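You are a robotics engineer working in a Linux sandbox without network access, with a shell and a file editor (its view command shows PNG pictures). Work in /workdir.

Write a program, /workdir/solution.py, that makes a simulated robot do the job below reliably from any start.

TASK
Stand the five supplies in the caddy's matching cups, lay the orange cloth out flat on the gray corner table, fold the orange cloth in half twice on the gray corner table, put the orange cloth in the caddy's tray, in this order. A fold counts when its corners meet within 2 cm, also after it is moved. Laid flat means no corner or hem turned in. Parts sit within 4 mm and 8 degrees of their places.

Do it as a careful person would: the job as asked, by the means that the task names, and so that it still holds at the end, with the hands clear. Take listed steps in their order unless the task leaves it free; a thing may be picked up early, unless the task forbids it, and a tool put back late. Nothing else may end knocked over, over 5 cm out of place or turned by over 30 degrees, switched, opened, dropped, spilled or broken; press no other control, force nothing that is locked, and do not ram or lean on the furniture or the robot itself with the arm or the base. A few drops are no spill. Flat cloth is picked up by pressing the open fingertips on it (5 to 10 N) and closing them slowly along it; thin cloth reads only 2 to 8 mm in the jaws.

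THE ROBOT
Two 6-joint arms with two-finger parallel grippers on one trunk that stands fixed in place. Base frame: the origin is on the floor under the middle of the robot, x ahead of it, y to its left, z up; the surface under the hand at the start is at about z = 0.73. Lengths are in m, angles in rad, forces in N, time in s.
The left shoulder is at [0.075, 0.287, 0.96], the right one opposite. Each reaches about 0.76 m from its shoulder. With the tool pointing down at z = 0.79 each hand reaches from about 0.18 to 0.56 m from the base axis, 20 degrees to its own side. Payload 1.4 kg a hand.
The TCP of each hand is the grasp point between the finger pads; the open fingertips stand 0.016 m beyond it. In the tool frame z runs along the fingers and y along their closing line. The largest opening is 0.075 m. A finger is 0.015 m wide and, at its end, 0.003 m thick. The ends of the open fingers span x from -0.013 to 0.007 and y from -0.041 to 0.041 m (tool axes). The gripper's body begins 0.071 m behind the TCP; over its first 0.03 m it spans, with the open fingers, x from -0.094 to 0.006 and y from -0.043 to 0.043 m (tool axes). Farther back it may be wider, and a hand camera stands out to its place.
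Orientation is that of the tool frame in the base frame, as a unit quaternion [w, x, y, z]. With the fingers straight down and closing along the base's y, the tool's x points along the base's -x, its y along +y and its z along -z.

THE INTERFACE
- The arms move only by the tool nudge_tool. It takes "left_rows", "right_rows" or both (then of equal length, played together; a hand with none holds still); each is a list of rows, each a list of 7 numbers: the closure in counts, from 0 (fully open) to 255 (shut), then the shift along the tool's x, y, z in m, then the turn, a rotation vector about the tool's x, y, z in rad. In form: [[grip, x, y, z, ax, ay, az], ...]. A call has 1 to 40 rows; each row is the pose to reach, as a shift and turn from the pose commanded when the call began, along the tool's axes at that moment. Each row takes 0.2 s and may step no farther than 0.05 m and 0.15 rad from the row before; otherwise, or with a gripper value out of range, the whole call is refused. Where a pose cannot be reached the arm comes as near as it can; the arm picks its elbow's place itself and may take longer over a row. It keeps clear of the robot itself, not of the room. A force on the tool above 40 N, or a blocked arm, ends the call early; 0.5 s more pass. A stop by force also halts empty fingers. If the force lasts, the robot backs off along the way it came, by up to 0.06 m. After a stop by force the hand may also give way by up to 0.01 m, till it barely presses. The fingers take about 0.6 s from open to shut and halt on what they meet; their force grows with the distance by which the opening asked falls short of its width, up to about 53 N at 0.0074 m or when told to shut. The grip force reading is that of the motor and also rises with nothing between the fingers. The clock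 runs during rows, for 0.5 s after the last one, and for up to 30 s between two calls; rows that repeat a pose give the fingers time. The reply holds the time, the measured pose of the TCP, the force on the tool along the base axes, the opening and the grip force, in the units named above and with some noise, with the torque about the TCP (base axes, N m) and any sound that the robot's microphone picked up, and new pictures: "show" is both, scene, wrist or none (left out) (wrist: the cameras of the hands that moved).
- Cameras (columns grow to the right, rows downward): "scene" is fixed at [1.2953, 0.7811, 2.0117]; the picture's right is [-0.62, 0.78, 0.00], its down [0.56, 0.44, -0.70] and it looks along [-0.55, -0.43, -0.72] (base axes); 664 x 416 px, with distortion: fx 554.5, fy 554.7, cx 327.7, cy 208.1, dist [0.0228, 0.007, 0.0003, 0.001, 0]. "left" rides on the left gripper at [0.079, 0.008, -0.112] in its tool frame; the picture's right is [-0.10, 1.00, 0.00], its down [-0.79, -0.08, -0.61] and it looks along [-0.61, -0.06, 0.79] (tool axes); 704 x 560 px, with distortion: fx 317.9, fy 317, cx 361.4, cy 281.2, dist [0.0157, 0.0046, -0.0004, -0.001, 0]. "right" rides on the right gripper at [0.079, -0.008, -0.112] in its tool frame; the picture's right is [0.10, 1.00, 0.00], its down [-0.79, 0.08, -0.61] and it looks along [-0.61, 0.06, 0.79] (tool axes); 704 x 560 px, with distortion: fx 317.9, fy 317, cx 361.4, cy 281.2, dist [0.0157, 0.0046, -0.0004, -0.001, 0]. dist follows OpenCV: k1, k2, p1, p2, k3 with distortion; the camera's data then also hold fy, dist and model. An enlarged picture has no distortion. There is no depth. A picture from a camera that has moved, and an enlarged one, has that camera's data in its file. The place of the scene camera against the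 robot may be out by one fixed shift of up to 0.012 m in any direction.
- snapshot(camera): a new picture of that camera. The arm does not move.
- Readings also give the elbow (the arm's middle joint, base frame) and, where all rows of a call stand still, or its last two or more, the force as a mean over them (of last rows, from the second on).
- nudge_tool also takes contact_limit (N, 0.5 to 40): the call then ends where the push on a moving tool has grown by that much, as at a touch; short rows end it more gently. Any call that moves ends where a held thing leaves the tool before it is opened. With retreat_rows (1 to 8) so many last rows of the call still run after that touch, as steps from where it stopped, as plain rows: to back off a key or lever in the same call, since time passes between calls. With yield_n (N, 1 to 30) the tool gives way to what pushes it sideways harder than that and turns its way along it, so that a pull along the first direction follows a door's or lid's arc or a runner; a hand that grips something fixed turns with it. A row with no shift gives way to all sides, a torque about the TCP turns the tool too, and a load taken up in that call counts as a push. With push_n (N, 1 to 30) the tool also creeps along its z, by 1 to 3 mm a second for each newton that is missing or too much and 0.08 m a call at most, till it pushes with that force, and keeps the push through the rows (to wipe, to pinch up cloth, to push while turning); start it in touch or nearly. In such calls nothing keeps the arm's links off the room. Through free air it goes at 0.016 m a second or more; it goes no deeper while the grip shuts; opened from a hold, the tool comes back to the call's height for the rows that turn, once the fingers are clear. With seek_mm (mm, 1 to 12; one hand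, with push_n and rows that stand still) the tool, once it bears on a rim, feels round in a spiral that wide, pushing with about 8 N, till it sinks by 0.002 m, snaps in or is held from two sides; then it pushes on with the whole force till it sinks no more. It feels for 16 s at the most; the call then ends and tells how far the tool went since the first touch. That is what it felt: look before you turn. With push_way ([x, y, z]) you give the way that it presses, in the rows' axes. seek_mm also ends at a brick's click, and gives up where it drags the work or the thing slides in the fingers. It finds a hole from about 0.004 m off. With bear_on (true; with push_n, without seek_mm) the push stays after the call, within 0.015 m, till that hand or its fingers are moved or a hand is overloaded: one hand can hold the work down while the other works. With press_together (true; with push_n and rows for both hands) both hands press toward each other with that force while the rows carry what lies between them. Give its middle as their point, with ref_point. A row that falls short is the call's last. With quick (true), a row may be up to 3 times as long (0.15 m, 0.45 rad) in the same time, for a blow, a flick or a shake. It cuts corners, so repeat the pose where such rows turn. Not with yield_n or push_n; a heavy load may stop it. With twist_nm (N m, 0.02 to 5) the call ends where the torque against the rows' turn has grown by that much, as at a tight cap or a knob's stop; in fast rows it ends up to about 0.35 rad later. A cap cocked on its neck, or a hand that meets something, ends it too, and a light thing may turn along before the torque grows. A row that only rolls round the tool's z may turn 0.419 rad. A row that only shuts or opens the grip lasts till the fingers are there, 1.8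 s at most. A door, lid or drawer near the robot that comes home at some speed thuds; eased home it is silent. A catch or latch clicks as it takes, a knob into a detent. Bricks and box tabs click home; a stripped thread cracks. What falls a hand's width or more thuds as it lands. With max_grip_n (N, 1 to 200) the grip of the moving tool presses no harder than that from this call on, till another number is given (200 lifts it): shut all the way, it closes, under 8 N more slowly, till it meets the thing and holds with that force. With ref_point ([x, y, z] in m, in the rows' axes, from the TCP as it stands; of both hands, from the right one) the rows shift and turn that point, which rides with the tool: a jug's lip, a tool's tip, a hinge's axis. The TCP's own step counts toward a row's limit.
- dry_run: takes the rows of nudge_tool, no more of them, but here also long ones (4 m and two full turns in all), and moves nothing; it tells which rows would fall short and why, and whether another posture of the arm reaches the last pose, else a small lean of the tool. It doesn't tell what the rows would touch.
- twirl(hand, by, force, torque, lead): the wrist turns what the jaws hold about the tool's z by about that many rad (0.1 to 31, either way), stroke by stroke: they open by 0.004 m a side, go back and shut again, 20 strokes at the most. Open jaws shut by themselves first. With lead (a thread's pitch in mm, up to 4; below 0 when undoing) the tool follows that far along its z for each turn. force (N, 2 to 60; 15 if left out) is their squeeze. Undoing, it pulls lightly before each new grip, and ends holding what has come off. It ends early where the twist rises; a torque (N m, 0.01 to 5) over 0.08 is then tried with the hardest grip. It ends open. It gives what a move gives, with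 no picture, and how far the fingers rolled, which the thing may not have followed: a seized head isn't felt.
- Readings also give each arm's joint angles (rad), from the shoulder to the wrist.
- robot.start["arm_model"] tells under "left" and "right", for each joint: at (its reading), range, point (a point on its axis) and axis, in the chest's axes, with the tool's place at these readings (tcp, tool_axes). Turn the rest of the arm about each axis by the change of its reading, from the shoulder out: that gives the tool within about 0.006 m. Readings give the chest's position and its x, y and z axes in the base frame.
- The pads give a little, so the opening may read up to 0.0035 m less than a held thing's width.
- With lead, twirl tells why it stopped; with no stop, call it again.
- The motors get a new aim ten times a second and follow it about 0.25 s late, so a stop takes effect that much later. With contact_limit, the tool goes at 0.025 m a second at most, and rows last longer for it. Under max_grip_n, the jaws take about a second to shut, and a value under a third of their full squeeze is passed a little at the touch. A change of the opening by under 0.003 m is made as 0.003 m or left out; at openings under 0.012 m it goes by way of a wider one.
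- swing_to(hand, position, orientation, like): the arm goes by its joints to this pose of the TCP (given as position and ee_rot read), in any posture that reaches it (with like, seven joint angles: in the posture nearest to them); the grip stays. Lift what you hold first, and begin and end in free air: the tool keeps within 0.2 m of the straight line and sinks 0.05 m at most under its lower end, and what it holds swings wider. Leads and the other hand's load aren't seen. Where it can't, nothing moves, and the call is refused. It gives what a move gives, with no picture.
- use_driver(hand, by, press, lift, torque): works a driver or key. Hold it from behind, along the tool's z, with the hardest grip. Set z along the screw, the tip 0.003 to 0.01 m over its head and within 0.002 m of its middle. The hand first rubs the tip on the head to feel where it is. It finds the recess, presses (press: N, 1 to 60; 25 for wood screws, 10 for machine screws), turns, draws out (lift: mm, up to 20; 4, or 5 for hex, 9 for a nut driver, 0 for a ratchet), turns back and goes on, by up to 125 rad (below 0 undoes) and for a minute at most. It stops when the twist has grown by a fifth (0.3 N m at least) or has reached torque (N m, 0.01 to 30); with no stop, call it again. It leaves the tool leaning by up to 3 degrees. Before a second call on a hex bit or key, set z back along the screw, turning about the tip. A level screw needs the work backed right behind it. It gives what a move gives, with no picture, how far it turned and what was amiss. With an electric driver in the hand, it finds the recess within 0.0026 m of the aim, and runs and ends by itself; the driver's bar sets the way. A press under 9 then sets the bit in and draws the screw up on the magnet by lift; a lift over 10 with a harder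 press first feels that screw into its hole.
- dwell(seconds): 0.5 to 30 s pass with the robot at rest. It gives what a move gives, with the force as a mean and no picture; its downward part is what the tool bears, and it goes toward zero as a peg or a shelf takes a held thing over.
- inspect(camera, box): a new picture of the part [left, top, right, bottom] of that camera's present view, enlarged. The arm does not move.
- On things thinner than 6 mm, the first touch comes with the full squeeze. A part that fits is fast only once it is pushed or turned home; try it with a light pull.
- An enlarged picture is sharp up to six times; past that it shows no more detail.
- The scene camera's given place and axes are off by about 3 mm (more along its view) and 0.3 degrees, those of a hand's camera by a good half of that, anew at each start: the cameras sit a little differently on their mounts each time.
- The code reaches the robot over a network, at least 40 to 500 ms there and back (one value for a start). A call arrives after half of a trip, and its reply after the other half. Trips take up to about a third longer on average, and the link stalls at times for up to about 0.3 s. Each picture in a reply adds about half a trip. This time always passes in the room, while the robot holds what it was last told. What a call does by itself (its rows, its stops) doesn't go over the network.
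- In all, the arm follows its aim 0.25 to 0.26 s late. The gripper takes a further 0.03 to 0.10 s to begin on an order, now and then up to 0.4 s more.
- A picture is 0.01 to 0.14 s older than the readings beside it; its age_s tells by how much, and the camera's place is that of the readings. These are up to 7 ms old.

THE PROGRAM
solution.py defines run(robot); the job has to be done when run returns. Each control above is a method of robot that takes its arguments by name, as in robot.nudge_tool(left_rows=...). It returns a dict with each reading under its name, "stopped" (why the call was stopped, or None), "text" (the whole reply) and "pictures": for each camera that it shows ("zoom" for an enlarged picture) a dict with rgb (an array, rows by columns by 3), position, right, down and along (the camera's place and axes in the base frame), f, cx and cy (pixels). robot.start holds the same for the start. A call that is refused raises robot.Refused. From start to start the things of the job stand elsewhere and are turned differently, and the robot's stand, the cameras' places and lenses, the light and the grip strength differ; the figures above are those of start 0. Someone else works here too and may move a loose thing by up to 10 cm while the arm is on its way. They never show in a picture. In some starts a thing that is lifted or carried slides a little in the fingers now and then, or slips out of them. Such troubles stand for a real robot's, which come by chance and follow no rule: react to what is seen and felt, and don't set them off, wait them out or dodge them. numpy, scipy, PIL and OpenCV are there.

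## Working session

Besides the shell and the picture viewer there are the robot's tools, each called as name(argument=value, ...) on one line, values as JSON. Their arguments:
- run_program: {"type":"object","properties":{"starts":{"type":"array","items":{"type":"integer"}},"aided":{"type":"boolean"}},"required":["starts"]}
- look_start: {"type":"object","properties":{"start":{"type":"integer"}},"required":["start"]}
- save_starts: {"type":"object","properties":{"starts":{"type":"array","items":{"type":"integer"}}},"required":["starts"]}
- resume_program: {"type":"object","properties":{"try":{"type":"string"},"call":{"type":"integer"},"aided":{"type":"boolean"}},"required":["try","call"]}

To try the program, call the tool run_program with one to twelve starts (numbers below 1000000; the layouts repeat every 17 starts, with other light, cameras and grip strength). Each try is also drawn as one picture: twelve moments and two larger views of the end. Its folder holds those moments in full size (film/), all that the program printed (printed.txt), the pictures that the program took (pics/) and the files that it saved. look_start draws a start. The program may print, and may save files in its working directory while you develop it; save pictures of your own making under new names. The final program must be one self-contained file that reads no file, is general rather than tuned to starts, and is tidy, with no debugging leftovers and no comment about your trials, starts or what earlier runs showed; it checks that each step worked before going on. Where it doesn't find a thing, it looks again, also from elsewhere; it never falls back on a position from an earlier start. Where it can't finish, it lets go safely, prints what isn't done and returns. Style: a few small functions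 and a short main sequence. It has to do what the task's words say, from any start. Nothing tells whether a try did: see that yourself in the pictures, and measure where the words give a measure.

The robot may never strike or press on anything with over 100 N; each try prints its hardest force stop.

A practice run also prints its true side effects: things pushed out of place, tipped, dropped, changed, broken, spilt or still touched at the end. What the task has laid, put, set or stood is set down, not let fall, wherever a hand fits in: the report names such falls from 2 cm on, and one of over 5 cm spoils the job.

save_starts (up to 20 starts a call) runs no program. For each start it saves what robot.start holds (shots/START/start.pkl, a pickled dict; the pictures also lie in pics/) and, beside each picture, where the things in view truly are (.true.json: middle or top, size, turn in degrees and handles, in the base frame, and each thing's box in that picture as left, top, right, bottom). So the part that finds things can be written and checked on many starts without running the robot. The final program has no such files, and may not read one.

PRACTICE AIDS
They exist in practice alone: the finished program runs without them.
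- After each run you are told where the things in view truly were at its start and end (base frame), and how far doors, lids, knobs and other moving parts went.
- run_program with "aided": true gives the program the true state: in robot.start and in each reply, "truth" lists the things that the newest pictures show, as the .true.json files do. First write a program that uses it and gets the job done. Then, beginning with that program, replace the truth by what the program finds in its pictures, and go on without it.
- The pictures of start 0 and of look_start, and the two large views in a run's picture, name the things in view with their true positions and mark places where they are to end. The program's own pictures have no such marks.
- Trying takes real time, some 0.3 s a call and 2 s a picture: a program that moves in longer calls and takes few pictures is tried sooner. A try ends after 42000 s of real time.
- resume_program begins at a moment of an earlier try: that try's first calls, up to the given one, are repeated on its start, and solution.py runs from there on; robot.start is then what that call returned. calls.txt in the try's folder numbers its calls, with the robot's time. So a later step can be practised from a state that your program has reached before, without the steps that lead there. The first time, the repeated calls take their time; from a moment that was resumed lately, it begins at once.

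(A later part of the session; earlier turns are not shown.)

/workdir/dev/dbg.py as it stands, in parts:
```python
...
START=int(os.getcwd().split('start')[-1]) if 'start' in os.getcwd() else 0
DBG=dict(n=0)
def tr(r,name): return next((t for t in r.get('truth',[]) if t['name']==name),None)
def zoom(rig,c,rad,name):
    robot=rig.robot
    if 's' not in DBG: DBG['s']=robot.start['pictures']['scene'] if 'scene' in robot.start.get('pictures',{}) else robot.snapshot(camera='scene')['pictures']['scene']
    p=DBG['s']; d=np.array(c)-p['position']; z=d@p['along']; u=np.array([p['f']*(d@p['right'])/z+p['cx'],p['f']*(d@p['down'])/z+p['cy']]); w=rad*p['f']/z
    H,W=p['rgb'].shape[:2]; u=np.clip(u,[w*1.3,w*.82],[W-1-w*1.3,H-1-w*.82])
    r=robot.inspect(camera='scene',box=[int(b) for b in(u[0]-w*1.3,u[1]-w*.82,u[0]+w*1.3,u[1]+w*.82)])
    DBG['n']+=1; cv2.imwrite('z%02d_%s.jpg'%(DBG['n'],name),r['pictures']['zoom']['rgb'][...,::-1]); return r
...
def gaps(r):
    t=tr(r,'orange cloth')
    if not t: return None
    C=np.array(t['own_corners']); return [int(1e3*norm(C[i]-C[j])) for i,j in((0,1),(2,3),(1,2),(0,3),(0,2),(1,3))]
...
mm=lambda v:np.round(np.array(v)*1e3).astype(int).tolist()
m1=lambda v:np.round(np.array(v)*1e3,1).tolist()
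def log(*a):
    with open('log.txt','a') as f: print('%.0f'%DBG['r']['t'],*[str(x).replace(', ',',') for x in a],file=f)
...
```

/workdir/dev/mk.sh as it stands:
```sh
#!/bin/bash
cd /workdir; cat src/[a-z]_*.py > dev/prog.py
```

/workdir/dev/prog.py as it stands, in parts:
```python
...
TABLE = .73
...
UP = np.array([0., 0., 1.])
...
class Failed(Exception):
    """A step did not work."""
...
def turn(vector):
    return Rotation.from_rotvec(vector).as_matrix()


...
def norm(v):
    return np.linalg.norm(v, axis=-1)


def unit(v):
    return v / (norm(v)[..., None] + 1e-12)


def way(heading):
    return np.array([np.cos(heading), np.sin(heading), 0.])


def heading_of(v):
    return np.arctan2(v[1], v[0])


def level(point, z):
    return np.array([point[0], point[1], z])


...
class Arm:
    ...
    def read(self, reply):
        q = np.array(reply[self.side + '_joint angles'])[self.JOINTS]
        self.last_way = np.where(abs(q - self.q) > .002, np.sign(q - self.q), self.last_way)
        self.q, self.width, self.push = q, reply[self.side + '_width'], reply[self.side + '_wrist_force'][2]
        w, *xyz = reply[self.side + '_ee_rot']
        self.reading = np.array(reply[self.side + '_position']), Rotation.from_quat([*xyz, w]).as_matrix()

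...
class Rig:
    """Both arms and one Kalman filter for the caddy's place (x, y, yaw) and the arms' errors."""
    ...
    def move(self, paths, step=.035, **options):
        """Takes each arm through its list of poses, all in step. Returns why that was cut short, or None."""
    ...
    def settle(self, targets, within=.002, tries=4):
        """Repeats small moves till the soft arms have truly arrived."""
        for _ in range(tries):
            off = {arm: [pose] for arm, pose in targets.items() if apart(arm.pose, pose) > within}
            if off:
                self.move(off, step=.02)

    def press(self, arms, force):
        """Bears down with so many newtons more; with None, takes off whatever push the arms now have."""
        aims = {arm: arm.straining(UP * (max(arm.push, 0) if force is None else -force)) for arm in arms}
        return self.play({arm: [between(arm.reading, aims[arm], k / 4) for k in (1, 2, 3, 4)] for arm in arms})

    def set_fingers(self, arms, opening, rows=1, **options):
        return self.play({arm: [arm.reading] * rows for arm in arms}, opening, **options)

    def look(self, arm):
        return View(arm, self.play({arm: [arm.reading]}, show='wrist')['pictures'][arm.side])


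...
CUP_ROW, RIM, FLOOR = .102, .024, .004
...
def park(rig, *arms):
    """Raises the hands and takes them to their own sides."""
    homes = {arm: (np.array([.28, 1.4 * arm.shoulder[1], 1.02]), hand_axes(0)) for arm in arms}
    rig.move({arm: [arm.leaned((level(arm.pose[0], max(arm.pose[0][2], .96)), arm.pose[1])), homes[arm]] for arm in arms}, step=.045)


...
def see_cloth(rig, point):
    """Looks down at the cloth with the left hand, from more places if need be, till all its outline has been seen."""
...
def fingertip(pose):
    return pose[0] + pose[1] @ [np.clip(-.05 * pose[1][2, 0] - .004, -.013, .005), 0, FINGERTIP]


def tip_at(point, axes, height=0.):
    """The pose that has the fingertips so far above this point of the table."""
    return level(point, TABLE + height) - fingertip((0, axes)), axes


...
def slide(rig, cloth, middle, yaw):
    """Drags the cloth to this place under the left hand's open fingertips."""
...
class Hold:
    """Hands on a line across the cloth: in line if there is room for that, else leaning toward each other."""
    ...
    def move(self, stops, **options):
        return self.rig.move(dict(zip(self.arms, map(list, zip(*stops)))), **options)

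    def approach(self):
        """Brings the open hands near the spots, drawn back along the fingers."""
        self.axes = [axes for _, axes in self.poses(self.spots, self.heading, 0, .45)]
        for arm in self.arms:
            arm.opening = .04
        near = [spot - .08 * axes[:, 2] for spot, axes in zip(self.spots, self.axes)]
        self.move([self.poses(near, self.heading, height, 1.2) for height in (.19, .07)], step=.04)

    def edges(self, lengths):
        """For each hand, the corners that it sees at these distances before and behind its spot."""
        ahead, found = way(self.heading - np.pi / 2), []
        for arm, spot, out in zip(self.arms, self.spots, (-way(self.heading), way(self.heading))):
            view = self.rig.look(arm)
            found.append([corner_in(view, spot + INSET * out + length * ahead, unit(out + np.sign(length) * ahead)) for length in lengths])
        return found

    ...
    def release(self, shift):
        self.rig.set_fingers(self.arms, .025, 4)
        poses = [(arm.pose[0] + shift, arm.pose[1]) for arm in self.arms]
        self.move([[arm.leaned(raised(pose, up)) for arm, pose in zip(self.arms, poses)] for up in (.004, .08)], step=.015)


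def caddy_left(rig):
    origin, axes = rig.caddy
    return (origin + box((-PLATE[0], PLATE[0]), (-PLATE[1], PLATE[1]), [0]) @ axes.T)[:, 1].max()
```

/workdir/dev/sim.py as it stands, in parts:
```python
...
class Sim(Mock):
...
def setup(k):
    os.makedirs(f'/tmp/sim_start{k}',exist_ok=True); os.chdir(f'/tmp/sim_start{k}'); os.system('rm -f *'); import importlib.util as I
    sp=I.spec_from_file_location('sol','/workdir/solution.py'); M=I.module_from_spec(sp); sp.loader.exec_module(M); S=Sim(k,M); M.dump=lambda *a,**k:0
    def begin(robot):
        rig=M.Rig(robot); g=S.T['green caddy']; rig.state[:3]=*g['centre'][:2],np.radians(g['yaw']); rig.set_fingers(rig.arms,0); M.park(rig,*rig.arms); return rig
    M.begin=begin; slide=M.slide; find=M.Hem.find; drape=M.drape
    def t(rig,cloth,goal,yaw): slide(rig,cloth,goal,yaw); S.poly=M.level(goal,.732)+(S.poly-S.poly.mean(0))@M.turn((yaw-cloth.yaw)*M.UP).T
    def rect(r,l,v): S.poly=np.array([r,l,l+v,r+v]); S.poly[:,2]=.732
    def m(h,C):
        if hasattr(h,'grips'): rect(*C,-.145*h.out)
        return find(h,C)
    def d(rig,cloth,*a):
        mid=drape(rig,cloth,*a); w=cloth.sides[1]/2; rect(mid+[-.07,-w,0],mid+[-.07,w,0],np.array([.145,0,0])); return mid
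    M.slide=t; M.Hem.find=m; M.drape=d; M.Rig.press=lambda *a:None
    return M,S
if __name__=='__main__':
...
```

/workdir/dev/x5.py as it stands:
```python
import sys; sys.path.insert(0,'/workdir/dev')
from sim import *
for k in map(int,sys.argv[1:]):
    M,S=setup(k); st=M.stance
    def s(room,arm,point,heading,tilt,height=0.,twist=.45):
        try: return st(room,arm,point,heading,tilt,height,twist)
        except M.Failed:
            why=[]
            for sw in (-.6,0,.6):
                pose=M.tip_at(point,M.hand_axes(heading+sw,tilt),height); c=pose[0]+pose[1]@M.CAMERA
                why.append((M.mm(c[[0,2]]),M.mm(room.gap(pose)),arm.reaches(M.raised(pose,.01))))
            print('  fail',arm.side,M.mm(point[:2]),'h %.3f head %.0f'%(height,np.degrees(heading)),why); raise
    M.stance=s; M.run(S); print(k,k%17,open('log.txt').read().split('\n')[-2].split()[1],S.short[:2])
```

```bash
cd /workdir
cat > dev/exp14.py <<'E'
def show_cloth(rig,cloth,name): log(name,'sides',mm(cloth.sides),'mid',mm(cloth.middle[:2]),'yaw %.0f'%np.degrees(cloth.yaw))
_mv=Hold.move
def _m(self,stops,**k):
    st=_mv(self,stops,**k)
    if st: log('MOVE',st[:70])
    return st
Hold.move=_m
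def place_cloth(rig,cloth,goal,yaw,within,name):
    for _ in range(2):
        if norm((cloth.middle-goal)[:2])<within and abs(cloth.yaw-yaw)<.17: break
        slide(rig,cloth,goal,yaw); cloth=see_cloth(rig,goal); show_cloth(rig,cloth,name)
    return cloth
def vecs(rig,name,c,rad=.17,n=2):
    t=tr(zoom(rig,c,rad,name),'orange cloth')
    if not t: return log(name,None)
    DBG['C']=C=np.array(t['own_corners']); g=gaps(dict(truth=[t])); W=m1([a.width for a in rig.arms[::-1]])
    if n==1: log(name,[mm(C[i]-C[j]) for i,j in((1,2),(0,3))],'top',mm(t['top_z']-TABLE),W)
    elif n==2: log(name,'=%d'%max(g),[mm(C[i]-C.mean(0)) for i in(0,3,2,1)],'z',mm(C[:,2].mean()-TABLE),'top',mm(t['top_z']-TABLE),W)
    else: log(name,[mm(C[i]-level(c,TABLE)) for i in(0,3,2,1)],W)
    return C
class Grip(Hold):
    roll=0
    def poses(s,points,heading,height,twist):
        P=super().poses(points,heading,height,twist)
        return [tip_at(p,turn(s.roll*way(heading))@ax,height) for p,(_,ax) in zip(points,P)] if s.roll else P
    def carrying(s,middle,heading,height):
        half=(s.span/2-.0005)*way(heading); return s.poses((middle-half,middle+half),heading,height,1.2)
    def pinch(s,opening,force,closing,rest=0):
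        rig=s.rig; above=lambda h:[tip_at(p,ax,h+rest) for p,ax in zip(s.spots,s.axes)]
        for arm in s.arms: arm.opening=opening
        s.move([above(.03),above(.014)],step=.02); rig.settle(dict(zip(s.arms,above(.011))),.0025,4); s.move([above(0)],step=.004); note=[]
        for _ in range(4):
            rig.press(s.arms,force); note.append([round(a.push) for a in s.arms])
            if not _: note.append([mm(fingertip(a.pose)-level(p,TABLE)) for a,p in zip(s.arms,s.spots)])
            r=rig.set_fingers(s.arms,0,max(1,int(s.arms[0].opening/.008)) if closing==200 else 1,max_grip_n=closing)
            note.append(m1([a.width for a in s.arms]))
            if not r['stopped']: rig.press(s.arms,-force); break
            note.append('STOP')
            for a in s.arms: a.opening=max(a.width-.004,0)
        rig.set_fingers(s.arms,0,2,max_grip_n=200); s.spots=[fingertip(a.pose) for a in s.arms]; s.span=norm((s.spots[0]-s.spots[1])[:2])
        log(' pinch',*note,m1([a.width for a in s.arms]),'span',mm(s.span))
        s.move([above(.03-rest) if not s.roll else s.level_out()],step=.012) if 0 else None
        s.roll=0; s.move([s.carrying(np.mean(s.spots,0),s.heading,.04)],step=.012)
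    def lay(s,end,heading,onward,run_up,floor,length,name,n):
        rig=s.rig; middle,start,hang=np.mean(s.spots,0),end-(length+run_up)*onward,length+.033+8*floor
        vecs(rig,name+'_up',middle,.2,0); [rig.look(a) for a in s.arms]
        stops=[s.carrying(middle,s.heading,h) for h in(hang/2,hang)]+[s.carrying(middle+t*(start-middle),s.heading+t*(heading-s.heading),hang) for t in(.25,.5,.75,1,1)]
        down=[s.carrying(end-t*length*onward,heading,floor+.008+t*(length-.02)) for t in(1,.57,.14,0)]
        s.move(stops,step=.025); vecs(rig,name+'_hang',level(start,TABLE+.08),.17,n); [rig.look(a) for a in s.arms]
        s.move(down,step=.015); rig.settle(dict(zip(s.arms,s.carrying(end,heading,floor+.005))),.004,1); s.ends=[fingertip(a.pose) for a in s.arms]
        vecs(rig,name+'_down',end-.07*onward,.17,n)
def drape(rig,cloth,insets,force,op,closing,end,name,n):
    C=cloth.corners; a,b=(C[0]+C[1])/2,(C[2]+C[3])/2; v=unit(b-a); h=Grip(rig,(rig.right,rig.left),[a+insets[0]*v,b-insets[1]*v],heading_of(v)); h.approach(); ahead=way(h.heading-np.pi/2); note=[]
    for i,e in enumerate(h.edges((-.151,.151))):
        if e[0] is not None and e[1] is not None: d=((e[0]+e[1])/2-h.spots[i])@ahead; h.spots[i]=h.spots[i]+d*ahead; note.append((mm(d),mm(norm(e[0]-e[1])),mm(((e[0]+e[1])/2-h.spots[i])@v)))
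        else: note.append(None)
    log(' centre',*note); h.pinch(op,force,closing); h.lay(end,np.pi/2,way(0),.04,0,.147,name,n); h.release(way(0)*.003); park(rig,*h.arms); vecs(rig,name,end-[.07,0,0],.17,n); return h
def regrip(rig,old,shift,roll,closing,name):
    v=unit(level(old.ends[1]-old.ends[0],0)); out=np.cross(v,UP); h=Grip(rig,old.arms,[p+shift*out for p in old.ends],heading_of(v)); h.roll=roll; h.approach(); [rig.look(a) for a in h.arms]
    log(name,mm(shift),roll); h.pinch(.056,7,closing,.004); return h
CARRY=[(0,.1),(.012,.1),(.012,.25),(.02,.25)]
def run_cloth(robot,k):
    rig=begin(robot); R,L=rig.right,rig.left; closing=(7,25,200)[k%3]; op=(.05,.057)[k//3%2]
    for s in rig.supplies: s.done=True
    cloth=see_cloth(rig,[.5,.33]); y0=np.clip(caddy_left(rig)+.085,.09,.155); log('closing',closing,'opening',mm(op))
    cloth=place_cloth(rig,cloth,np.array([.41,y0+.14,TABLE]),0,.035,'slid'); park(rig,L)
    drape(rig,cloth,(.014,.014),8,op,closing,np.array([.42,y0+.135,TABLE]),'fold1',1)
    cloth=see_cloth(rig,[.35,y0+.135]); goal=np.array([.405,y0+.077,TABLE])
    slide(rig,cloth,goal,-np.pi/2); cloth=see_cloth(rig,goal); show_cloth(rig,cloth,'turned')
    if cloth.sides[0]<.2: raise Failed('not turned')
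    cloth=place_cloth(rig,cloth,goal,0,.025,'slid'); park(rig,L); vecs(rig,'strip',goal,.17,1); end=np.array([.42,y0+.077,TABLE])
    h=drape(rig,cloth,(.012,.02),12,op,closing,end,'fold2',2); show_cloth(rig,see_cloth(rig,end-[.07,0,0]),'two'); park(rig,L)
    h=regrip(rig,h,*CARRY[k%4],closing,'again'); h.lay(end,np.pi/2,way(0),.04,0,.147,'again',2); h.release(way(0)*.003); park(rig,R,L); vecs(rig,'again',end-[.07,0,0])
    h=regrip(rig,h,*CARRY[k%4],closing,'tray'); o,a=rig.caddy; out=-a[:,1]
    h.lay(o+a@[0,-.035-.066,0],heading_of(-a[:,0]),out,.015,FLOOR,.147,'tray',2); h.release(out*.003); park(rig,R,L); vecs(rig,'tray',o)
def run(robot):
    DBG['cap']=400
    try: run_cloth(robot,START//17)
    except (TimeUp,Failed) as e: print('ended',repr(e))
E
sed -i '/level_out/d' dev/exp14.py
python - <<'E'
s=open('/workdir/dev/sim.py').read()
a=s.index("    M.begin=begin; slide"); b=s.index("    return M,S")
s=s[:a]+'''    M.begin=begin; slide=M.slide; drape=M.drape
    def t(rig,cloth,goal,yaw): slide(rig,cloth,goal,yaw); S.poly=M.level(goal,.732)+(S.poly-S.poly.mean(0))@M.turn((yaw-cloth.yaw)*M.UP).T
    def rect(r,l,v): S.poly=np.array([r,l,l+v,r+v]); S.poly[:,2]=.732
    def d(rig,cloth,*a):
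        h=drape(rig,cloth,*a); mid=np.mean(h.ends,0); w=cloth.sides[1]/2; rect(mid+[-.14,-w,0],mid+[-.14,w,0],np.array([.145,0,0])); return h
    M.slide=t; M.drape=d; M.Rig.press=lambda *a:None
'''+s[b:]
open('/workdir/dev/sim.py','w').write(s)
E
dev/mk.sh; cat dev/prog.py dev/dbg.py dev/sup.py dev/exp14.py > solution.py; python dev/lint.py solution.py; (time python dev/x5.py 0 1 2 3 4 5 6 7 8 > /tmp/a.txt 2>&1 & python dev/x5.py 9 10 11 12 13 14 15 16 > /tmp/b.txt 2>&1; wait); cat /tmp/a.txt /tmp/b.txt | cut -c1-250
```

```text
0 0 tray []
1 1 tray []
2 2 tray []
  fail right [242, -307] h 0.012 head 102 [([191, 806], 7, True), ([270, 806], 9, False), ([339, 806], 7, False)]
ended Failed('the cloth is out of reach')
3 3 tray_up []
4 4 tray [('right', [0.426, 0.124, 0.937], 129)]
5 5 tray []
6 6 tray []
  fail right [290, -205] h 0.009 head 110 [([257, 803], 7, True), ([336, 803], 8, True), ([399, 803], 5, False)]
ended Failed('the cloth is out of reach')
7 7 tray_hang []
8 8 tray []
9 9 tray []
10 10 tray []
11 11 tray []
12 12 tray []
  fail right [267, -340] h 0.012 head 91 [([194, 806], 7, True), ([269, 806], 8, False), ([344, 806], 7, False)]
ended Failed('the cloth is out of reach')
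13 13 tray_up []
14 14 tray []
15 15 tray []
16 16 tray []
real	1m17.499s
user	1m8.968s
sys	0m7.455s
```

```bash
cd /workdir; sed -i 's/s.roll=0; s.move/s.roll=0; s.room=Room(rig,.025); s.move/; s/-.035-.066/-.035-.063/' dev/exp14.py; cat dev/prog.py dev/dbg.py dev/sup.py dev/exp14.py > solution.py; python dev/x5.py 3 7 13 | cut -c1-250
```

```text
3 3 tray []
7 7 tray []
13 13 tray []
```

run_program(starts=[0,18,36,54,72,90,108,126,144,162,180,198], aided=true)

```text
start 0: the program ran to its end; ended at 303 s after 184 calls; force stops 0; side effects: none; picture: runs/021_start0/film.png
truly, at the start (base frame, m): green caddy middle [0.383, -0.144, 0.742], turned -97.0 degrees; alcohol bottle middle [0.412, -0.538, 0.748], turned -1.0 degrees; glue stick middle [0.354, -0.466, 0.778], turned -104.0 degrees; grease jar middle [0.279, -0.436, 0.758], turned -84.0 degrees; needle tube middle [0.349, -0.388, 0.773], turned -84.0 degrees; oil bottle middle [0.42, -0.341, 0.771], turned -84.0 degrees; orange cloth middle [0.554, 0.382, 0.731], its own corners [[0.41, 0.551, 0.731], [0.387, 0.249, 0.731], [0.689, 0.22, 0.731], [0.709, 0.519, 0.714]], 100% lying open; gray corner table top [0.456, -0.085, 0.73], turned -90.0 degrees; caddy's tray top [0.348, -0.14, 0.734], turned -97.0 degrees; supplies board middle [0.349, -0.388, 0.736], turned -84.0 degrees; teal t-shirt middle [0.529, -0.59, 0.772], its own corners (two of the hem, then the upper outer ends) [[0.434, -0.6, 0.732], [0.55, -0.577, 0.731], [0.434, -0.664, 0.74], [0.452, -0.527, 0.733]], the middle of its top edge [0.613, -0.642, 0.74], 11% lying open
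truly, at the end (base frame, m): green caddy middle [0.383, -0.144, 0.742], turned -97.0 degrees; alcohol bottle middle [0.412, -0.538, 0.748], turned -1.0 degrees; glue stick middle [0.354, -0.466, 0.778], turned -104.0 degrees; grease jar middle [0.279, -0.436, 0.758], turned -84.0 degrees; needle tube middle [0.349, -0.388, 0.773], turned -84.0 degrees; oil bottle middle [0.42, -0.341, 0.771], turned -84.0 degrees; orange cloth middle [0.323, -0.152, 0.747], its own corners [[0.378, -0.069, 0.735], [0.398, -0.073, 0.735], [0.405, -0.161, 0.752], [0.348, -0.235, 0.735]], 28% lying open; gray corner table top [0.456, -0.085, 0.73], turned -90.0 degrees; caddy's tray top [0.348, -0.14, 0.734], turned -97.0 degrees; supplies board middle [0.349, -0.388, 0.736], turned -84.0 degrees; teal t-shirt middle [0.529, -0.59, 0.772], its own corners (two of the hem, then the upper outer ends) [[0.434, -0.6, 0.732], [0.55, -0.577, 0.731], [0.434, -0.664, 0.74], [0.452, -0.527, 0.733]], the middle of its top edge [0.613, -0.642, 0.74], 11% lying open

start 18: the program ran to its end; ended at 352 s after 195 calls; force stops 0; side effects: none; picture: runs/021_start18/film.png
truly, at the start (base frame, m): green caddy middle [0.437, -0.204, 0.742], turned -76.0 degrees; alcohol bottle middle [0.362, -0.483, 0.783], turned -87.0 degrees; glue stick middle [0.363, -0.407, 0.778], turned -93.0 degrees; grease jar middle [0.413, -0.549, 0.756], turned -146.0 degrees; needle tube middle [0.436, -0.451, 0.773], turned -93.0 degrees; oil bottle middle [0.513, -0.415, 0.771], turned -93.0 degrees; orange cloth middle [0.563, 0.342, 0.731], its own corners [[0.365, 0.441, 0.731], [0.461, 0.155, 0.731], [0.751, 0.246, 0.731], [0.655, 0.532, 0.733]], 100% lying open; gray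 corner table top [0.526, -0.156, 0.73], turned -90.0 degrees; caddy's tray top [0.403, -0.212, 0.734], turned -76.0 degrees; supplies board middle [0.436, -0.451, 0.736], turned -93.0 degrees; teal t-shirt middle [0.6, -0.661, 0.772], its own corners (two of the hem, then the upper outer ends) [[0.504, -0.671, 0.732], [0.621, -0.648, 0.731], [0.505, -0.735, 0.74], [0.523, -0.597, 0.733]], the middle of its top edge [0.683, -0.713, 0.74], 11% lying open
truly, at the end (base frame, m): green caddy middle [0.437, -0.204, 0.742], turned -76.0 degrees; alcohol bottle middle [0.362, -0.483, 0.783], turned -87.0 degrees; glue stick middle [0.363, -0.407, 0.778], turned -96.0 degrees; grease jar middle [0.413, -0.549, 0.756], turned -146.0 degrees; needle tube middle [0.436, -0.451, 0.773], turned -93.0 degrees; oil bottle middle [0.513, -0.415, 0.771], turned -93.0 degrees; orange cloth middle [0.423, -0.235, 0.747], its own corners [[0.45, -0.108, 0.737], [0.457, -0.134, 0.738], [0.516, -0.313, 0.733], [0.515, -0.249, 0.755]], 39% lying open; gray corner table top [0.526, -0.156, 0.73], turned -90.0 degrees; caddy's tray top [0.403, -0.212, 0.734], turned -76.0 degrees; supplies board middle [0.436, -0.451, 0.736], turned -93.0 degrees

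start 36: the program ran to its end; ended at 294 s after 189 calls; force stops 0; side effects: none; picture: runs/021_start36/film.png
truly, at the start (base frame, m): green caddy middle [0.367, -0.24, 0.742], turned -72.0 degrees; alcohol bottle middle [0.32, -0.617, 0.783], turned 25.0 degrees; glue stick middle [0.296, -0.568, 0.778], turned 34.0 degrees; grease jar middle [0.224, -0.615, 0.756], turned 144.0 degrees; needle tube middle [0.34, -0.543, 0.773], turned -102.0 degrees; oil bottle middle [0.422, -0.52, 0.771], turned -102.0 degrees; orange cloth middle [0.479, 0.28, 0.731], its own corners [[0.323, 0.438, 0.731], [0.322, 0.136, 0.731], [0.626, 0.129, 0.731], [0.626, 0.431, 0.733]], 100% lying open; gray corner table top [0.456, -0.226, 0.73], turned -90.0 degrees; caddy's tray top [0.333, -0.251, 0.734], turned -72.0 degrees; supplies board middle [0.34, -0.543, 0.736], turned -102.0 degrees
truly, at the end (base frame, m): green caddy middle [0.367, -0.24, 0.742], turned -72.0 degrees; alcohol bottle middle [0.32, -0.617, 0.783], turned 25.0 degrees; glue stick middle [0.296, -0.568, 0.778], turned 34.0 degrees; grease jar middle [0.224, -0.615, 0.756], turned 144.0 degrees; needle tube middle [0.34, -0.543, 0.773], turned -102.0 degrees; oil bottle middle [0.422, -0.52, 0.771], turned -102.0 degrees; orange cloth middle [0.366, 0.178, 0.737], its own corners [[0.35, 0.266, 0.731], [0.292, 0.235, 0.731], [0.278, 0.222, 0.731], [0.342, 0.251, 0.731]], 28% lying open; gray corner table top [0.456, -0.226, 0.73], turned -90.0 degrees; caddy's tray top [0.333, -0.251, 0.734], turned -72.0 degrees; supplies board middle [0.34, -0.543, 0.736], turned -102.0 degrees

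start 54: the program ran to its end; ended at 300 s after 187 calls; force stops 1, the hardest at 40 N; side effects: none; picture: runs/021_start54/film.png
truly, at the start (base frame, m): green caddy middle [0.33, -0.234, 0.742], turned -78.0 degrees; alcohol bottle middle [0.491, -0.486, 0.748], turned -91.0 degrees; glue stick middle [0.31, -0.553, 0.778], turned -151.0 degrees; grease jar middle [0.21, -0.584, 0.756], turned 16.0 degrees; needle tube middle [0.299, -0.495, 0.773], turned -94.0 degrees; oil bottle middle [0.336, -0.634, 0.74], turned -4.0 degrees; orange cloth middle [0.435, 0.264, 0.731], its own corners [[0.356, 0.471, 0.731], [0.233, 0.195, 0.731], [0.508, 0.066, 0.731], [0.63, 0.342, 0.733]], 100% lying open; gray corner table top [0.42, -0.191, 0.73], turned -90.0 degrees; caddy's tray top [0.296, -0.241, 0.734], turned -78.0 degrees; supplies board middle [0.299, -0.495, 0.736], turned -94.0 degrees; teal t-shirt middle [0.493, -0.696, 0.772], its own corners (two of the hem, then the upper outer ends) [[0.398, -0.706, 0.732], [0.515, -0.683, 0.731], [0.399, -0.77, 0.74], [0.417, -0.633, 0.733]], the middle of its top edge [0.577, -0.749, 0.74], 11% lying open
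truly, at the end (base frame, m): green caddy middle [0.33, -0.234, 0.742], turned -78.0 degrees; alcohol bottle middle [0.491, -0.486, 0.748], turned -91.0 degrees; glue stick middle [0.31, -0.553, 0.778], turned -151.0 degrees; grease jar middle [0.21, -0.584, 0.756], turned 16.0 degrees; needle tube middle [0.299, -0.495, 0.773], turned -94.0 degrees; oil bottle middle [0.336, -0.634, 0.74], turned -4.0 degrees; orange cloth middle [0.334, -0.142, 0.75], its own corners [[0.311, -0.088, 0.759], [0.324, -0.125, 0.77], [0.265, -0.041, 0.731], [0.495, -0.13, 0.731]], 40% lying open; gray corner table top [0.42, -0.191, 0.73], turned -90.0 degrees; caddy's tray top [0.296, -0.241, 0.734], turned -78.0 degrees; supplies board middle [0.299, -0.495, 0.736], turned -94.0 degrees; teal t-shirt middle [0.493, -0.696, 0.772], its own corners (two of the hem, then the upper outer ends) [[0.398, -0.706, 0.732], [0.515, -0.683, 0.731], [0.399, -0.77, 0.74], [0.417, -0.633, 0.733]], the middle of its top edge [0.577, -0.749, 0.74], 11% lying open

start 72: the program ran to its end; ended at 378 s after 197 calls; force stops 0; side effects: none; picture: runs/021_start72/film.png
truly, at the start (base frame, m): green caddy middle [0.433, -0.077, 0.742], turned -71.0 degrees; alcohol bottle middle [0.362, -0.584, 0.748], turned 0.0 degrees; glue stick middle [0.442, -0.556, 0.743], turned -178.0 degrees; grease jar middle [0.257, -0.513, 0.758], turned 166.0 degrees; needle tube middle [0.36, -0.433, 0.773], turned -87.0 degrees; oil bottle middle [0.433, -0.389, 0.771], turned -87.0 degrees; orange cloth middle [0.574, 0.335, 0.731], its own corners [[0.425, 0.499, 0.731], [0.411, 0.197, 0.731], [0.714, 0.177, 0.731], [0.728, 0.479, 0.733]], 100% lying open; gray corner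 table top [0.491, -0.12, 0.73], turned -90.0 degrees; caddy's tray top [0.4, -0.088, 0.734], turned -71.0 degrees; supplies board middle [0.361, -0.433, 0.736], turned -87.0 degrees
truly, at the end (base frame, m): green caddy middle [0.433, -0.077, 0.742], turned -71.0 degrees; alcohol bottle middle [0.362, -0.584, 0.748], turned 0.0 degrees; glue stick middle [0.442, -0.556, 0.743], turned -178.0 degrees; grease jar middle [0.257, -0.513, 0.758], turned 166.0 degrees; needle tube middle [0.36, -0.433, 0.773], turned -87.0 degrees; oil bottle middle [0.433, -0.389, 0.771], turned -87.0 degrees; orange cloth middle [0.384, -0.067, 0.744], its own corners [[0.385, 0.044, 0.761], [0.41, 0.008, 0.735], [0.442, 0.004, 0.735], [0.408, 0.022, 0.735]], 28% lying open; gray corner table top [0.491, -0.12, 0.73], turned -90.0 degrees; caddy's tray top [0.4, -0.088, 0.734], turned -71.0 degrees; supplies board middle [0.361, -0.433, 0.736], turned -87.0 degrees; teal t-shirt middle [0.564, -0.625, 0.772], its own corners (two of the hem, then the upper outer ends) [[0.469, -0.635, 0.732], [0.586, -0.613, 0.731], [0.47, -0.7, 0.74], [0.488, -0.562, 0.733]], the middle of its top edge [0.648, -0.678, 0.74], 11% lying open

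start 90: the program ran to its end; ended at 329 s after 181 calls; force stops 0; side effects: none; picture: runs/021_start90/film.png
truly, at the start (base frame, m): green caddy middle [0.367, -0.172, 0.742], turned -87.0 degrees; alcohol bottle middle [0.51, -0.393, 0.748], turned -82.0 degrees; glue stick middle [0.253, -0.408, 0.778], turned -87.0 degrees; grease jar middle [0.258, -0.488, 0.758], turned -87.0 degrees; needle tube middle [0.33, -0.444, 0.773], turned -87.0 degrees; oil bottle middle [0.318, -0.507, 0.771], turned 61.0 degrees; orange cloth middle [0.467, 0.307, 0.731], its own corners [[0.262, 0.392, 0.731], [0.379, 0.113, 0.731], [0.661, 0.224, 0.731], [0.545, 0.503, 0.733]], 100% lying open; gray corner table top [0.456, -0.156, 0.73], turned -90.0 degrees; caddy's tray top [0.332, -0.174, 0.734], turned -87.0 degrees; supplies board middle [0.33, -0.444, 0.736], turned -87.0 degrees; teal t-shirt middle [0.529, -0.661, 0.772], its own corners (two of the hem, then the upper outer ends) [[0.434, -0.671, 0.732], [0.55, -0.648, 0.731], [0.434, -0.735, 0.74], [0.452, -0.597, 0.733]], the middle of its top edge [0.613, -0.713, 0.74], 11% lying open
truly, at the end (base frame, m): green caddy middle [0.366, -0.172, 0.742], turned -87.0 degrees; alcohol bottle middle [0.51, -0.393, 0.748], turned -82.0 degrees; glue stick middle [0.253, -0.408, 0.778], turned -87.0 degrees; grease jar middle [0.258, -0.488, 0.758], turned -87.0 degrees; needle tube middle [0.33, -0.444, 0.773], turned -87.0 degrees; oil bottle middle [0.318, -0.507, 0.771], turned 61.0 degrees; orange cloth middle [0.314, -0.169, 0.74], its own corners [[0.384, -0.071, 0.735], [0.374, -0.11, 0.735], [0.39, -0.118, 0.735], [0.386, -0.089, 0.735]], 27% lying open; gray corner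 table top [0.456, -0.156, 0.73], turned -90.0 degrees; caddy's tray top [0.331, -0.174, 0.734], turned -87.0 degrees; supplies board middle [0.33, -0.444, 0.736], turned -87.0 degrees; teal t-shirt middle [0.529, -0.661, 0.772], its own corners (two of the hem, then the upper outer ends) [[0.434, -0.671, 0.732], [0.55, -0.648, 0.731], [0.434, -0.735, 0.74], [0.452, -0.597, 0.733]], the middle of its top edge [0.613, -0.713, 0.74], 11% lying open

start 108: the program ran to its end; ended at 316 s after 199 calls; force stops 0; side effects: none; picture: runs/021_start108/film.png
truly, at the start (base frame, m): green caddy middle [0.414, -0.076, 0.742], turned -111.0 degrees; alcohol bottle middle [0.546, -0.496, 0.748], turned 86.0 degrees; glue stick middle [0.226, -0.506, 0.772], turned -94.0 degrees; grease jar middle [0.313, -0.508, 0.757], turned 144.0 degrees; needle tube middle [0.361, -0.42, 0.773], turned -90.0 degrees; oil bottle middle [0.436, -0.38, 0.771], turned -90.0 degrees; orange cloth middle [0.576, 0.319, 0.731], its own corners [[0.451, 0.501, 0.731], [0.396, 0.204, 0.731], [0.694, 0.144, 0.731], [0.748, 0.441, 0.733]], 100% lying open; gray corner table top [0.491, -0.12, 0.73], turned -90.0 degrees; caddy's tray top [0.381, -0.064, 0.734], turned -111.0 degrees; supplies board middle [0.361, -0.42, 0.736], turned -90.0 degrees; teal t-shirt middle [0.564, -0.625, 0.772], its own corners (two of the hem, then the upper outer ends) [[0.469, -0.635, 0.732], [0.586, -0.613, 0.731], [0.47, -0.7, 0.74], [0.488, -0.562, 0.733]], the middle of its top edge [0.648, -0.678, 0.74], 11% lying open
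truly, at the end (base frame, m): green caddy middle [0.413, -0.076, 0.742], turned -111.0 degrees; alcohol bottle middle [0.546, -0.496, 0.748], turned 86.0 degrees; glue stick middle [0.226, -0.506, 0.772], turned -94.0 degrees; grease jar middle [0.313, -0.508, 0.757], turned 144.0 degrees; needle tube middle [0.361, -0.42, 0.773], turned -90.0 degrees; oil bottle middle [0.436, -0.38, 0.771], turned -90.0 degrees; orange cloth middle [0.406, -0.005, 0.752], its own corners [[0.444, 0.072, 0.731], [0.375, 0.048, 0.752], [0.424, 0.043, 0.757], [0.47, 0.05, 0.746]], 25% lying open; gray corner table top [0.491, -0.12, 0.73], turned -90.0 degrees; caddy's tray top [0.381, -0.064, 0.734], turned -111.0 degrees; supplies board middle [0.361, -0.42, 0.736], turned -90.0 degrees; teal t-shirt middle [0.564, -0.625, 0.772], its own corners (two of the hem, then the upper outer ends) [[0.469, -0.635, 0.732], [0.586, -0.613, 0.731], [0.47, -0.7, 0.74], [0.488, -0.562, 0.733]], the middle of its top edge [0.648, -0.678, 0.74], 11% lying open

start 126: the program ran to its end; ended at 361 s after 187 calls; force stops 0; side effects: none; picture: runs/021_start126/film.png
truly, at the start (base frame, m): green caddy middle [0.366, -0.118, 0.742], turned -70.0 degrees; alcohol bottle middle [0.396, -0.557, 0.777], turned -10.0 degrees; glue stick middle [0.458, -0.519, 0.778], turned -8.0 degrees; grease jar middle [0.238, -0.557, 0.752], turned 30.0 degrees; needle tube middle [0.364, -0.444, 0.773], turned -102.0 degrees; oil bottle middle [0.344, -0.509, 0.771], turned -2.0 degrees; orange cloth middle [0.465, 0.316, 0.731], its own corners [[0.301, 0.465, 0.731], [0.315, 0.163, 0.731], [0.619, 0.172, 0.731], [0.604, 0.474, 0.733]], 100% lying open; gray corner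 table top [0.456, -0.156, 0.73], turned -90.0 degrees; caddy's tray top [0.333, -0.13, 0.734], turned -70.0 degrees; supplies board middle [0.364, -0.444, 0.736], turned -102.0 degrees
truly, at the end (base frame, m): green caddy middle [0.366, -0.118, 0.742], turned -70.0 degrees; alcohol bottle middle [0.396, -0.557, 0.777], turned -10.0 degrees; glue stick middle [0.458, -0.519, 0.778], turned -8.0 degrees; grease jar middle [0.238, -0.557, 0.752], turned 30.0 degrees; needle tube middle [0.364, -0.444, 0.773], turned -102.0 degrees; oil bottle middle [0.344, -0.509, 0.771], turned -2.0 degrees; orange cloth middle [0.362, 0.209, 0.739], its own corners [[0.295, 0.292, 0.733], [0.286, 0.27, 0.737], [0.281, 0.271, 0.735], [0.286, 0.27, 0.733]], 26% lying open; gray corner table top [0.456, -0.156, 0.73], turned -90.0 degrees; caddy's tray top [0.333, -0.13, 0.734], turned -70.0 degrees; supplies board middle [0.364, -0.444, 0.736], turned -102.0 degrees; teal t-shirt middle [0.529, -0.661, 0.772], its own corners (two of the hem, then the upper outer ends) [[0.434, -0.671, 0.732], [0.55, -0.648, 0.731], [0.434, -0.735, 0.74], [0.452, -0.597, 0.733]], the middle of its top edge [0.613, -0.713, 0.74], 11% lying open

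start 144: the program ran to its end; ended at 297 s after 182 calls; force stops 0; side effects: none; picture: runs/021_start144/film.png
truly, at the start (base frame, m): green caddy middle [0.349, -0.195, 0.742], turned -96.0 degrees; alcohol bottle middle [0.386, -0.565, 0.783], turned 32.0 degrees; glue stick middle [0.22, -0.447, 0.778], turned -90.0 degrees; grease jar middle [0.182, -0.56, 0.758], turned 28.0 degrees; needle tube middle [0.295, -0.487, 0.773], turned -90.0 degrees; oil bottle middle [0.295, -0.611, 0.74], turned 4.0 degrees; orange cloth middle [0.526, 0.305, 0.73], its own corners [[0.389, 0.48, 0.731], [0.354, 0.179, 0.731], [0.655, 0.138, 0.731], [0.662, 0.41, 0.674]], 100% lying open; gray corner table top [0.42, -0.191, 0.73], turned -90.0 degrees; caddy's tray top [0.315, -0.191, 0.734], turned -96.0 degrees; supplies board middle [0.295, -0.487, 0.736], turned -90.0 degrees; teal t-shirt middle [0.493, -0.696, 0.772], its own corners (two of the hem, then the upper outer ends) [[0.398, -0.706, 0.732], [0.515, -0.683, 0.731], [0.399, -0.77, 0.74], [0.417, -0.633, 0.733]], the middle of its top edge [0.577, -0.749, 0.74], 11% lying open
truly, at the end (base frame, m): green caddy middle [0.349, -0.195, 0.742], turned -96.0 degrees; alcohol bottle middle [0.386, -0.565, 0.783], turned 32.0 degrees; glue stick middle [0.22, -0.447, 0.778], turned -90.0 degrees; grease jar middle [0.182, -0.56, 0.758], turned 28.0 degrees; needle tube middle [0.295, -0.487, 0.773], turned -90.0 degrees; oil bottle middle [0.295, -0.611, 0.74], turned 4.0 degrees; orange cloth middle [0.302, -0.194, 0.744], its own corners [[0.382, -0.111, 0.735], [0.323, -0.108, 0.735], [0.372, -0.196, 0.735], [0.397, -0.163, 0.735]], 27% lying open; gray corner table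 top [0.42, -0.191, 0.73], turned -90.0 degrees; caddy's tray top [0.315, -0.191, 0.734], turned -96.0 degrees; supplies board middle [0.295, -0.487, 0.736], turned -90.0 degrees; teal t-shirt middle [0.493, -0.696, 0.772], its own corners (two of the hem, then the upper outer ends) [[0.398, -0.706, 0.732], [0.515, -0.683, 0.731], [0.399, -0.77, 0.74], [0.417, -0.633, 0.733]], the middle of its top edge [0.577, -0.749, 0.74], 11% lying open

start 162: the program ran to its end; ended at 351 s after 188 calls; force stops 0; side effects: none; picture: runs/021_start162/film.png
truly, at the start (base frame, m): green caddy middle [0.37, -0.129, 0.742], turned -68.0 degrees; alcohol bottle middle [0.528, -0.44, 0.748], turned -96.0 degrees; glue stick middle [0.202, -0.548, 0.772], turned -51.0 degrees; grease jar middle [0.289, -0.539, 0.756], turned -14.0 degrees; needle tube middle [0.337, -0.444, 0.773], turned -87.0 degrees; oil bottle middle [0.419, -0.56, 0.765], turned -41.0 degrees; orange cloth middle [0.549, 0.335, 0.73], its own corners [[0.386, 0.485, 0.731], [0.4, 0.183, 0.731], [0.704, 0.192, 0.731], [0.672, 0.476, 0.689]], 100% lying open; gray corner table top [0.456, -0.156, 0.73], turned -90.0 degrees; caddy's tray top [0.337, -0.143, 0.734], turned -68.0 degrees; supplies board middle [0.337, -0.444, 0.736], turned -87.0 degrees; teal t-shirt middle [0.529, -0.661, 0.772], its own corners (two of the hem, then the upper outer ends) [[0.434, -0.671, 0.732], [0.55, -0.648, 0.731], [0.434, -0.735, 0.74], [0.452, -0.597, 0.733]], the middle of its top edge [0.613, -0.713, 0.74], 11% lying open
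truly, at the end (base frame, m): green caddy middle [0.37, -0.129, 0.742], turned -68.0 degrees; alcohol bottle middle [0.528, -0.44, 0.748], turned -96.0 degrees; glue stick middle [0.202, -0.548, 0.772], turned -51.0 degrees; grease jar middle [0.289, -0.539, 0.756], turned -14.0 degrees; needle tube middle [0.337, -0.444, 0.773], turned -87.0 degrees; oil bottle middle [0.419, -0.56, 0.765], turned -41.0 degrees; orange cloth middle [0.312, -0.131, 0.747], its own corners [[0.335, -0.033, 0.735], [0.347, -0.071, 0.735], [0.36, -0.062, 0.736], [0.364, -0.051, 0.749]], 24% lying open; gray corner table top [0.456, -0.156, 0.73], turned -90.0 degrees; caddy's tray top [0.337, -0.143, 0.734], turned -68.0 degrees; supplies board middle [0.337, -0.444, 0.736], turned -87.0 degrees; teal t-shirt middle [0.529, -0.661, 0.772], its own corners (two of the hem, then the upper outer ends) [[0.434, -0.671, 0.732], [0.55, -0.648, 0.731], [0.434, -0.735, 0.74], [0.452, -0.597, 0.733]], the middle of its top edge [0.613, -0.713, 0.74], 11% lying open

start 180: the program ran to its end; ended at 325 s after 185 calls; force stops 0; side effects: none; picture: runs/021_start180/film.png
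truly, at the start (base frame, m): green caddy middle [0.381, -0.235, 0.742], turned -94.0 degrees; alcohol bottle middle [0.399, -0.608, 0.748], turned 179.0 degrees; glue stick middle [0.19, -0.554, 0.772], turned 122.0 degrees; grease jar middle [0.282, -0.534, 0.758], turned 28.0 degrees; needle tube middle [0.325, -0.455, 0.773], turned -90.0 degrees; oil bottle middle [0.452, -0.471, 0.765], turned 20.0 degrees; orange cloth middle [0.47, 0.351, 0.731], its own corners [[0.298, 0.491, 0.731], [0.33, 0.19, 0.731], [0.633, 0.217, 0.731], [0.6, 0.517, 0.733]], 100% lying open; gray corner table top [0.456, -0.156, 0.73], turned -90.0 degrees; caddy's tray top [0.346, -0.233, 0.734], turned -94.0 degrees; supplies board middle [0.325, -0.455, 0.736], turned -90.0 degrees; teal t-shirt middle [0.529, -0.661, 0.772], its own corners (two of the hem, then the upper outer ends) [[0.434, -0.671, 0.732], [0.55, -0.648, 0.731], [0.434, -0.735, 0.74], [0.452, -0.597, 0.733]], the middle of its top edge [0.613, -0.713, 0.74], 11% lying open
truly, at the end (base frame, m): green caddy middle [0.381, -0.235, 0.742], turned -94.0 degrees; alcohol bottle middle [0.399, -0.608, 0.748], turned 179.0 degrees; glue stick middle [0.19, -0.554, 0.772], turned 122.0 degrees; grease jar middle [0.282, -0.534, 0.758], turned 28.0 degrees; needle tube middle [0.325, -0.455, 0.773], turned -90.0 degrees; oil bottle middle [0.452, -0.471, 0.765], turned 20.0 degrees; orange cloth middle [0.352, 0.201, 0.746], its own corners [[0.269, 0.293, 0.732], [0.244, 0.243, 0.731], [0.362, 0.111, 0.731], [0.418, 0.106, 0.736]], 31% lying open; gray corner table top [0.456, -0.156, 0.73], turned -90.0 degrees; caddy's tray top [0.346, -0.233, 0.734], turned -94.0 degrees; supplies board middle [0.325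, -0.455, 0.736], turned -90.0 degrees; teal t-shirt middle [0.529, -0.661, 0.772], its own corners (two of the hem, then the upper outer ends) [[0.434, -0.671, 0.732], [0.55, -0.648, 0.731], [0.434, -0.735, 0.74], [0.452, -0.597, 0.733]], the middle of its top edge [0.613, -0.713, 0.74], 11% lying open

start 198: the program ran to its end; ended at 304 s after 187 calls; force stops 0; side effects: none; picture: runs/021_start198/film.png
truly, at the start (base frame, m): green caddy middle [0.324, -0.187, 0.742], turned -94.0 degrees; alcohol bottle middle [0.369, -0.512, 0.783], turned -86.0 degrees; glue stick middle [0.241, -0.617, 0.743], turned 4.0 degrees; grease jar middle [0.341, -0.571, 0.756], turned -36.0 degrees; needle tube middle [0.292, -0.477, 0.773], turned -86.0 degrees; oil bottle middle [0.428, -0.473, 0.765], turned 171.0 degrees; orange cloth middle [0.436, 0.296, 0.731], its own corners [[0.289, 0.461, 0.731], [0.272, 0.16, 0.731], [0.575, 0.137, 0.731], [0.591, 0.439, 0.733]], 100% lying open; gray corner table top [0.42, -0.191, 0.73], turned -90.0 degrees; caddy's tray top [0.289, -0.185, 0.734], turned -94.0 degrees; supplies board middle [0.292, -0.477, 0.736], turned -86.0 degrees; teal t-shirt middle [0.493, -0.696, 0.772], its own corners (two of the hem, then the upper outer ends) [[0.398, -0.706, 0.732], [0.515, -0.683, 0.731], [0.399, -0.77, 0.74], [0.417, -0.633, 0.733]], the middle of its top edge [0.577, -0.749, 0.74], 11% lying open
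truly, at the end (base frame, m): green caddy middle [0.324, -0.187, 0.742], turned -94.0 degrees; alcohol bottle middle [0.369, -0.512, 0.783], turned -86.0 degrees; glue stick middle [0.241, -0.617, 0.743], turned 4.0 degrees; grease jar middle [0.341, -0.571, 0.756], turned -36.0 degrees; needle tube middle [0.292, -0.477, 0.773], turned -86.0 degrees; oil bottle middle [0.428, -0.473, 0.765], turned 171.0 degrees; orange cloth middle [0.334, 0.197, 0.75], its own corners [[0.357, 0.32, 0.743], [0.299, 0.273, 0.751], [0.308, 0.217, 0.731], [0.333, 0.207, 0.731]], 24% lying open; gray corner table top [0.42, -0.191, 0.73], turned -90.0 degrees; caddy's tray top [0.289, -0.185, 0.734], turned -94.0 degrees; supplies board middle [0.292, -0.477, 0.736], turned -86.0 degrees; teal t-shirt middle [0.493, -0.696, 0.772], its own corners (two of the hem, then the upper outer ends) [[0.398, -0.706, 0.732], [0.515, -0.683, 0.731], [0.399, -0.77, 0.74], [0.417, -0.633, 0.733]], the middle of its top edge [0.577, -0.749, 0.74], 11% lying open
```

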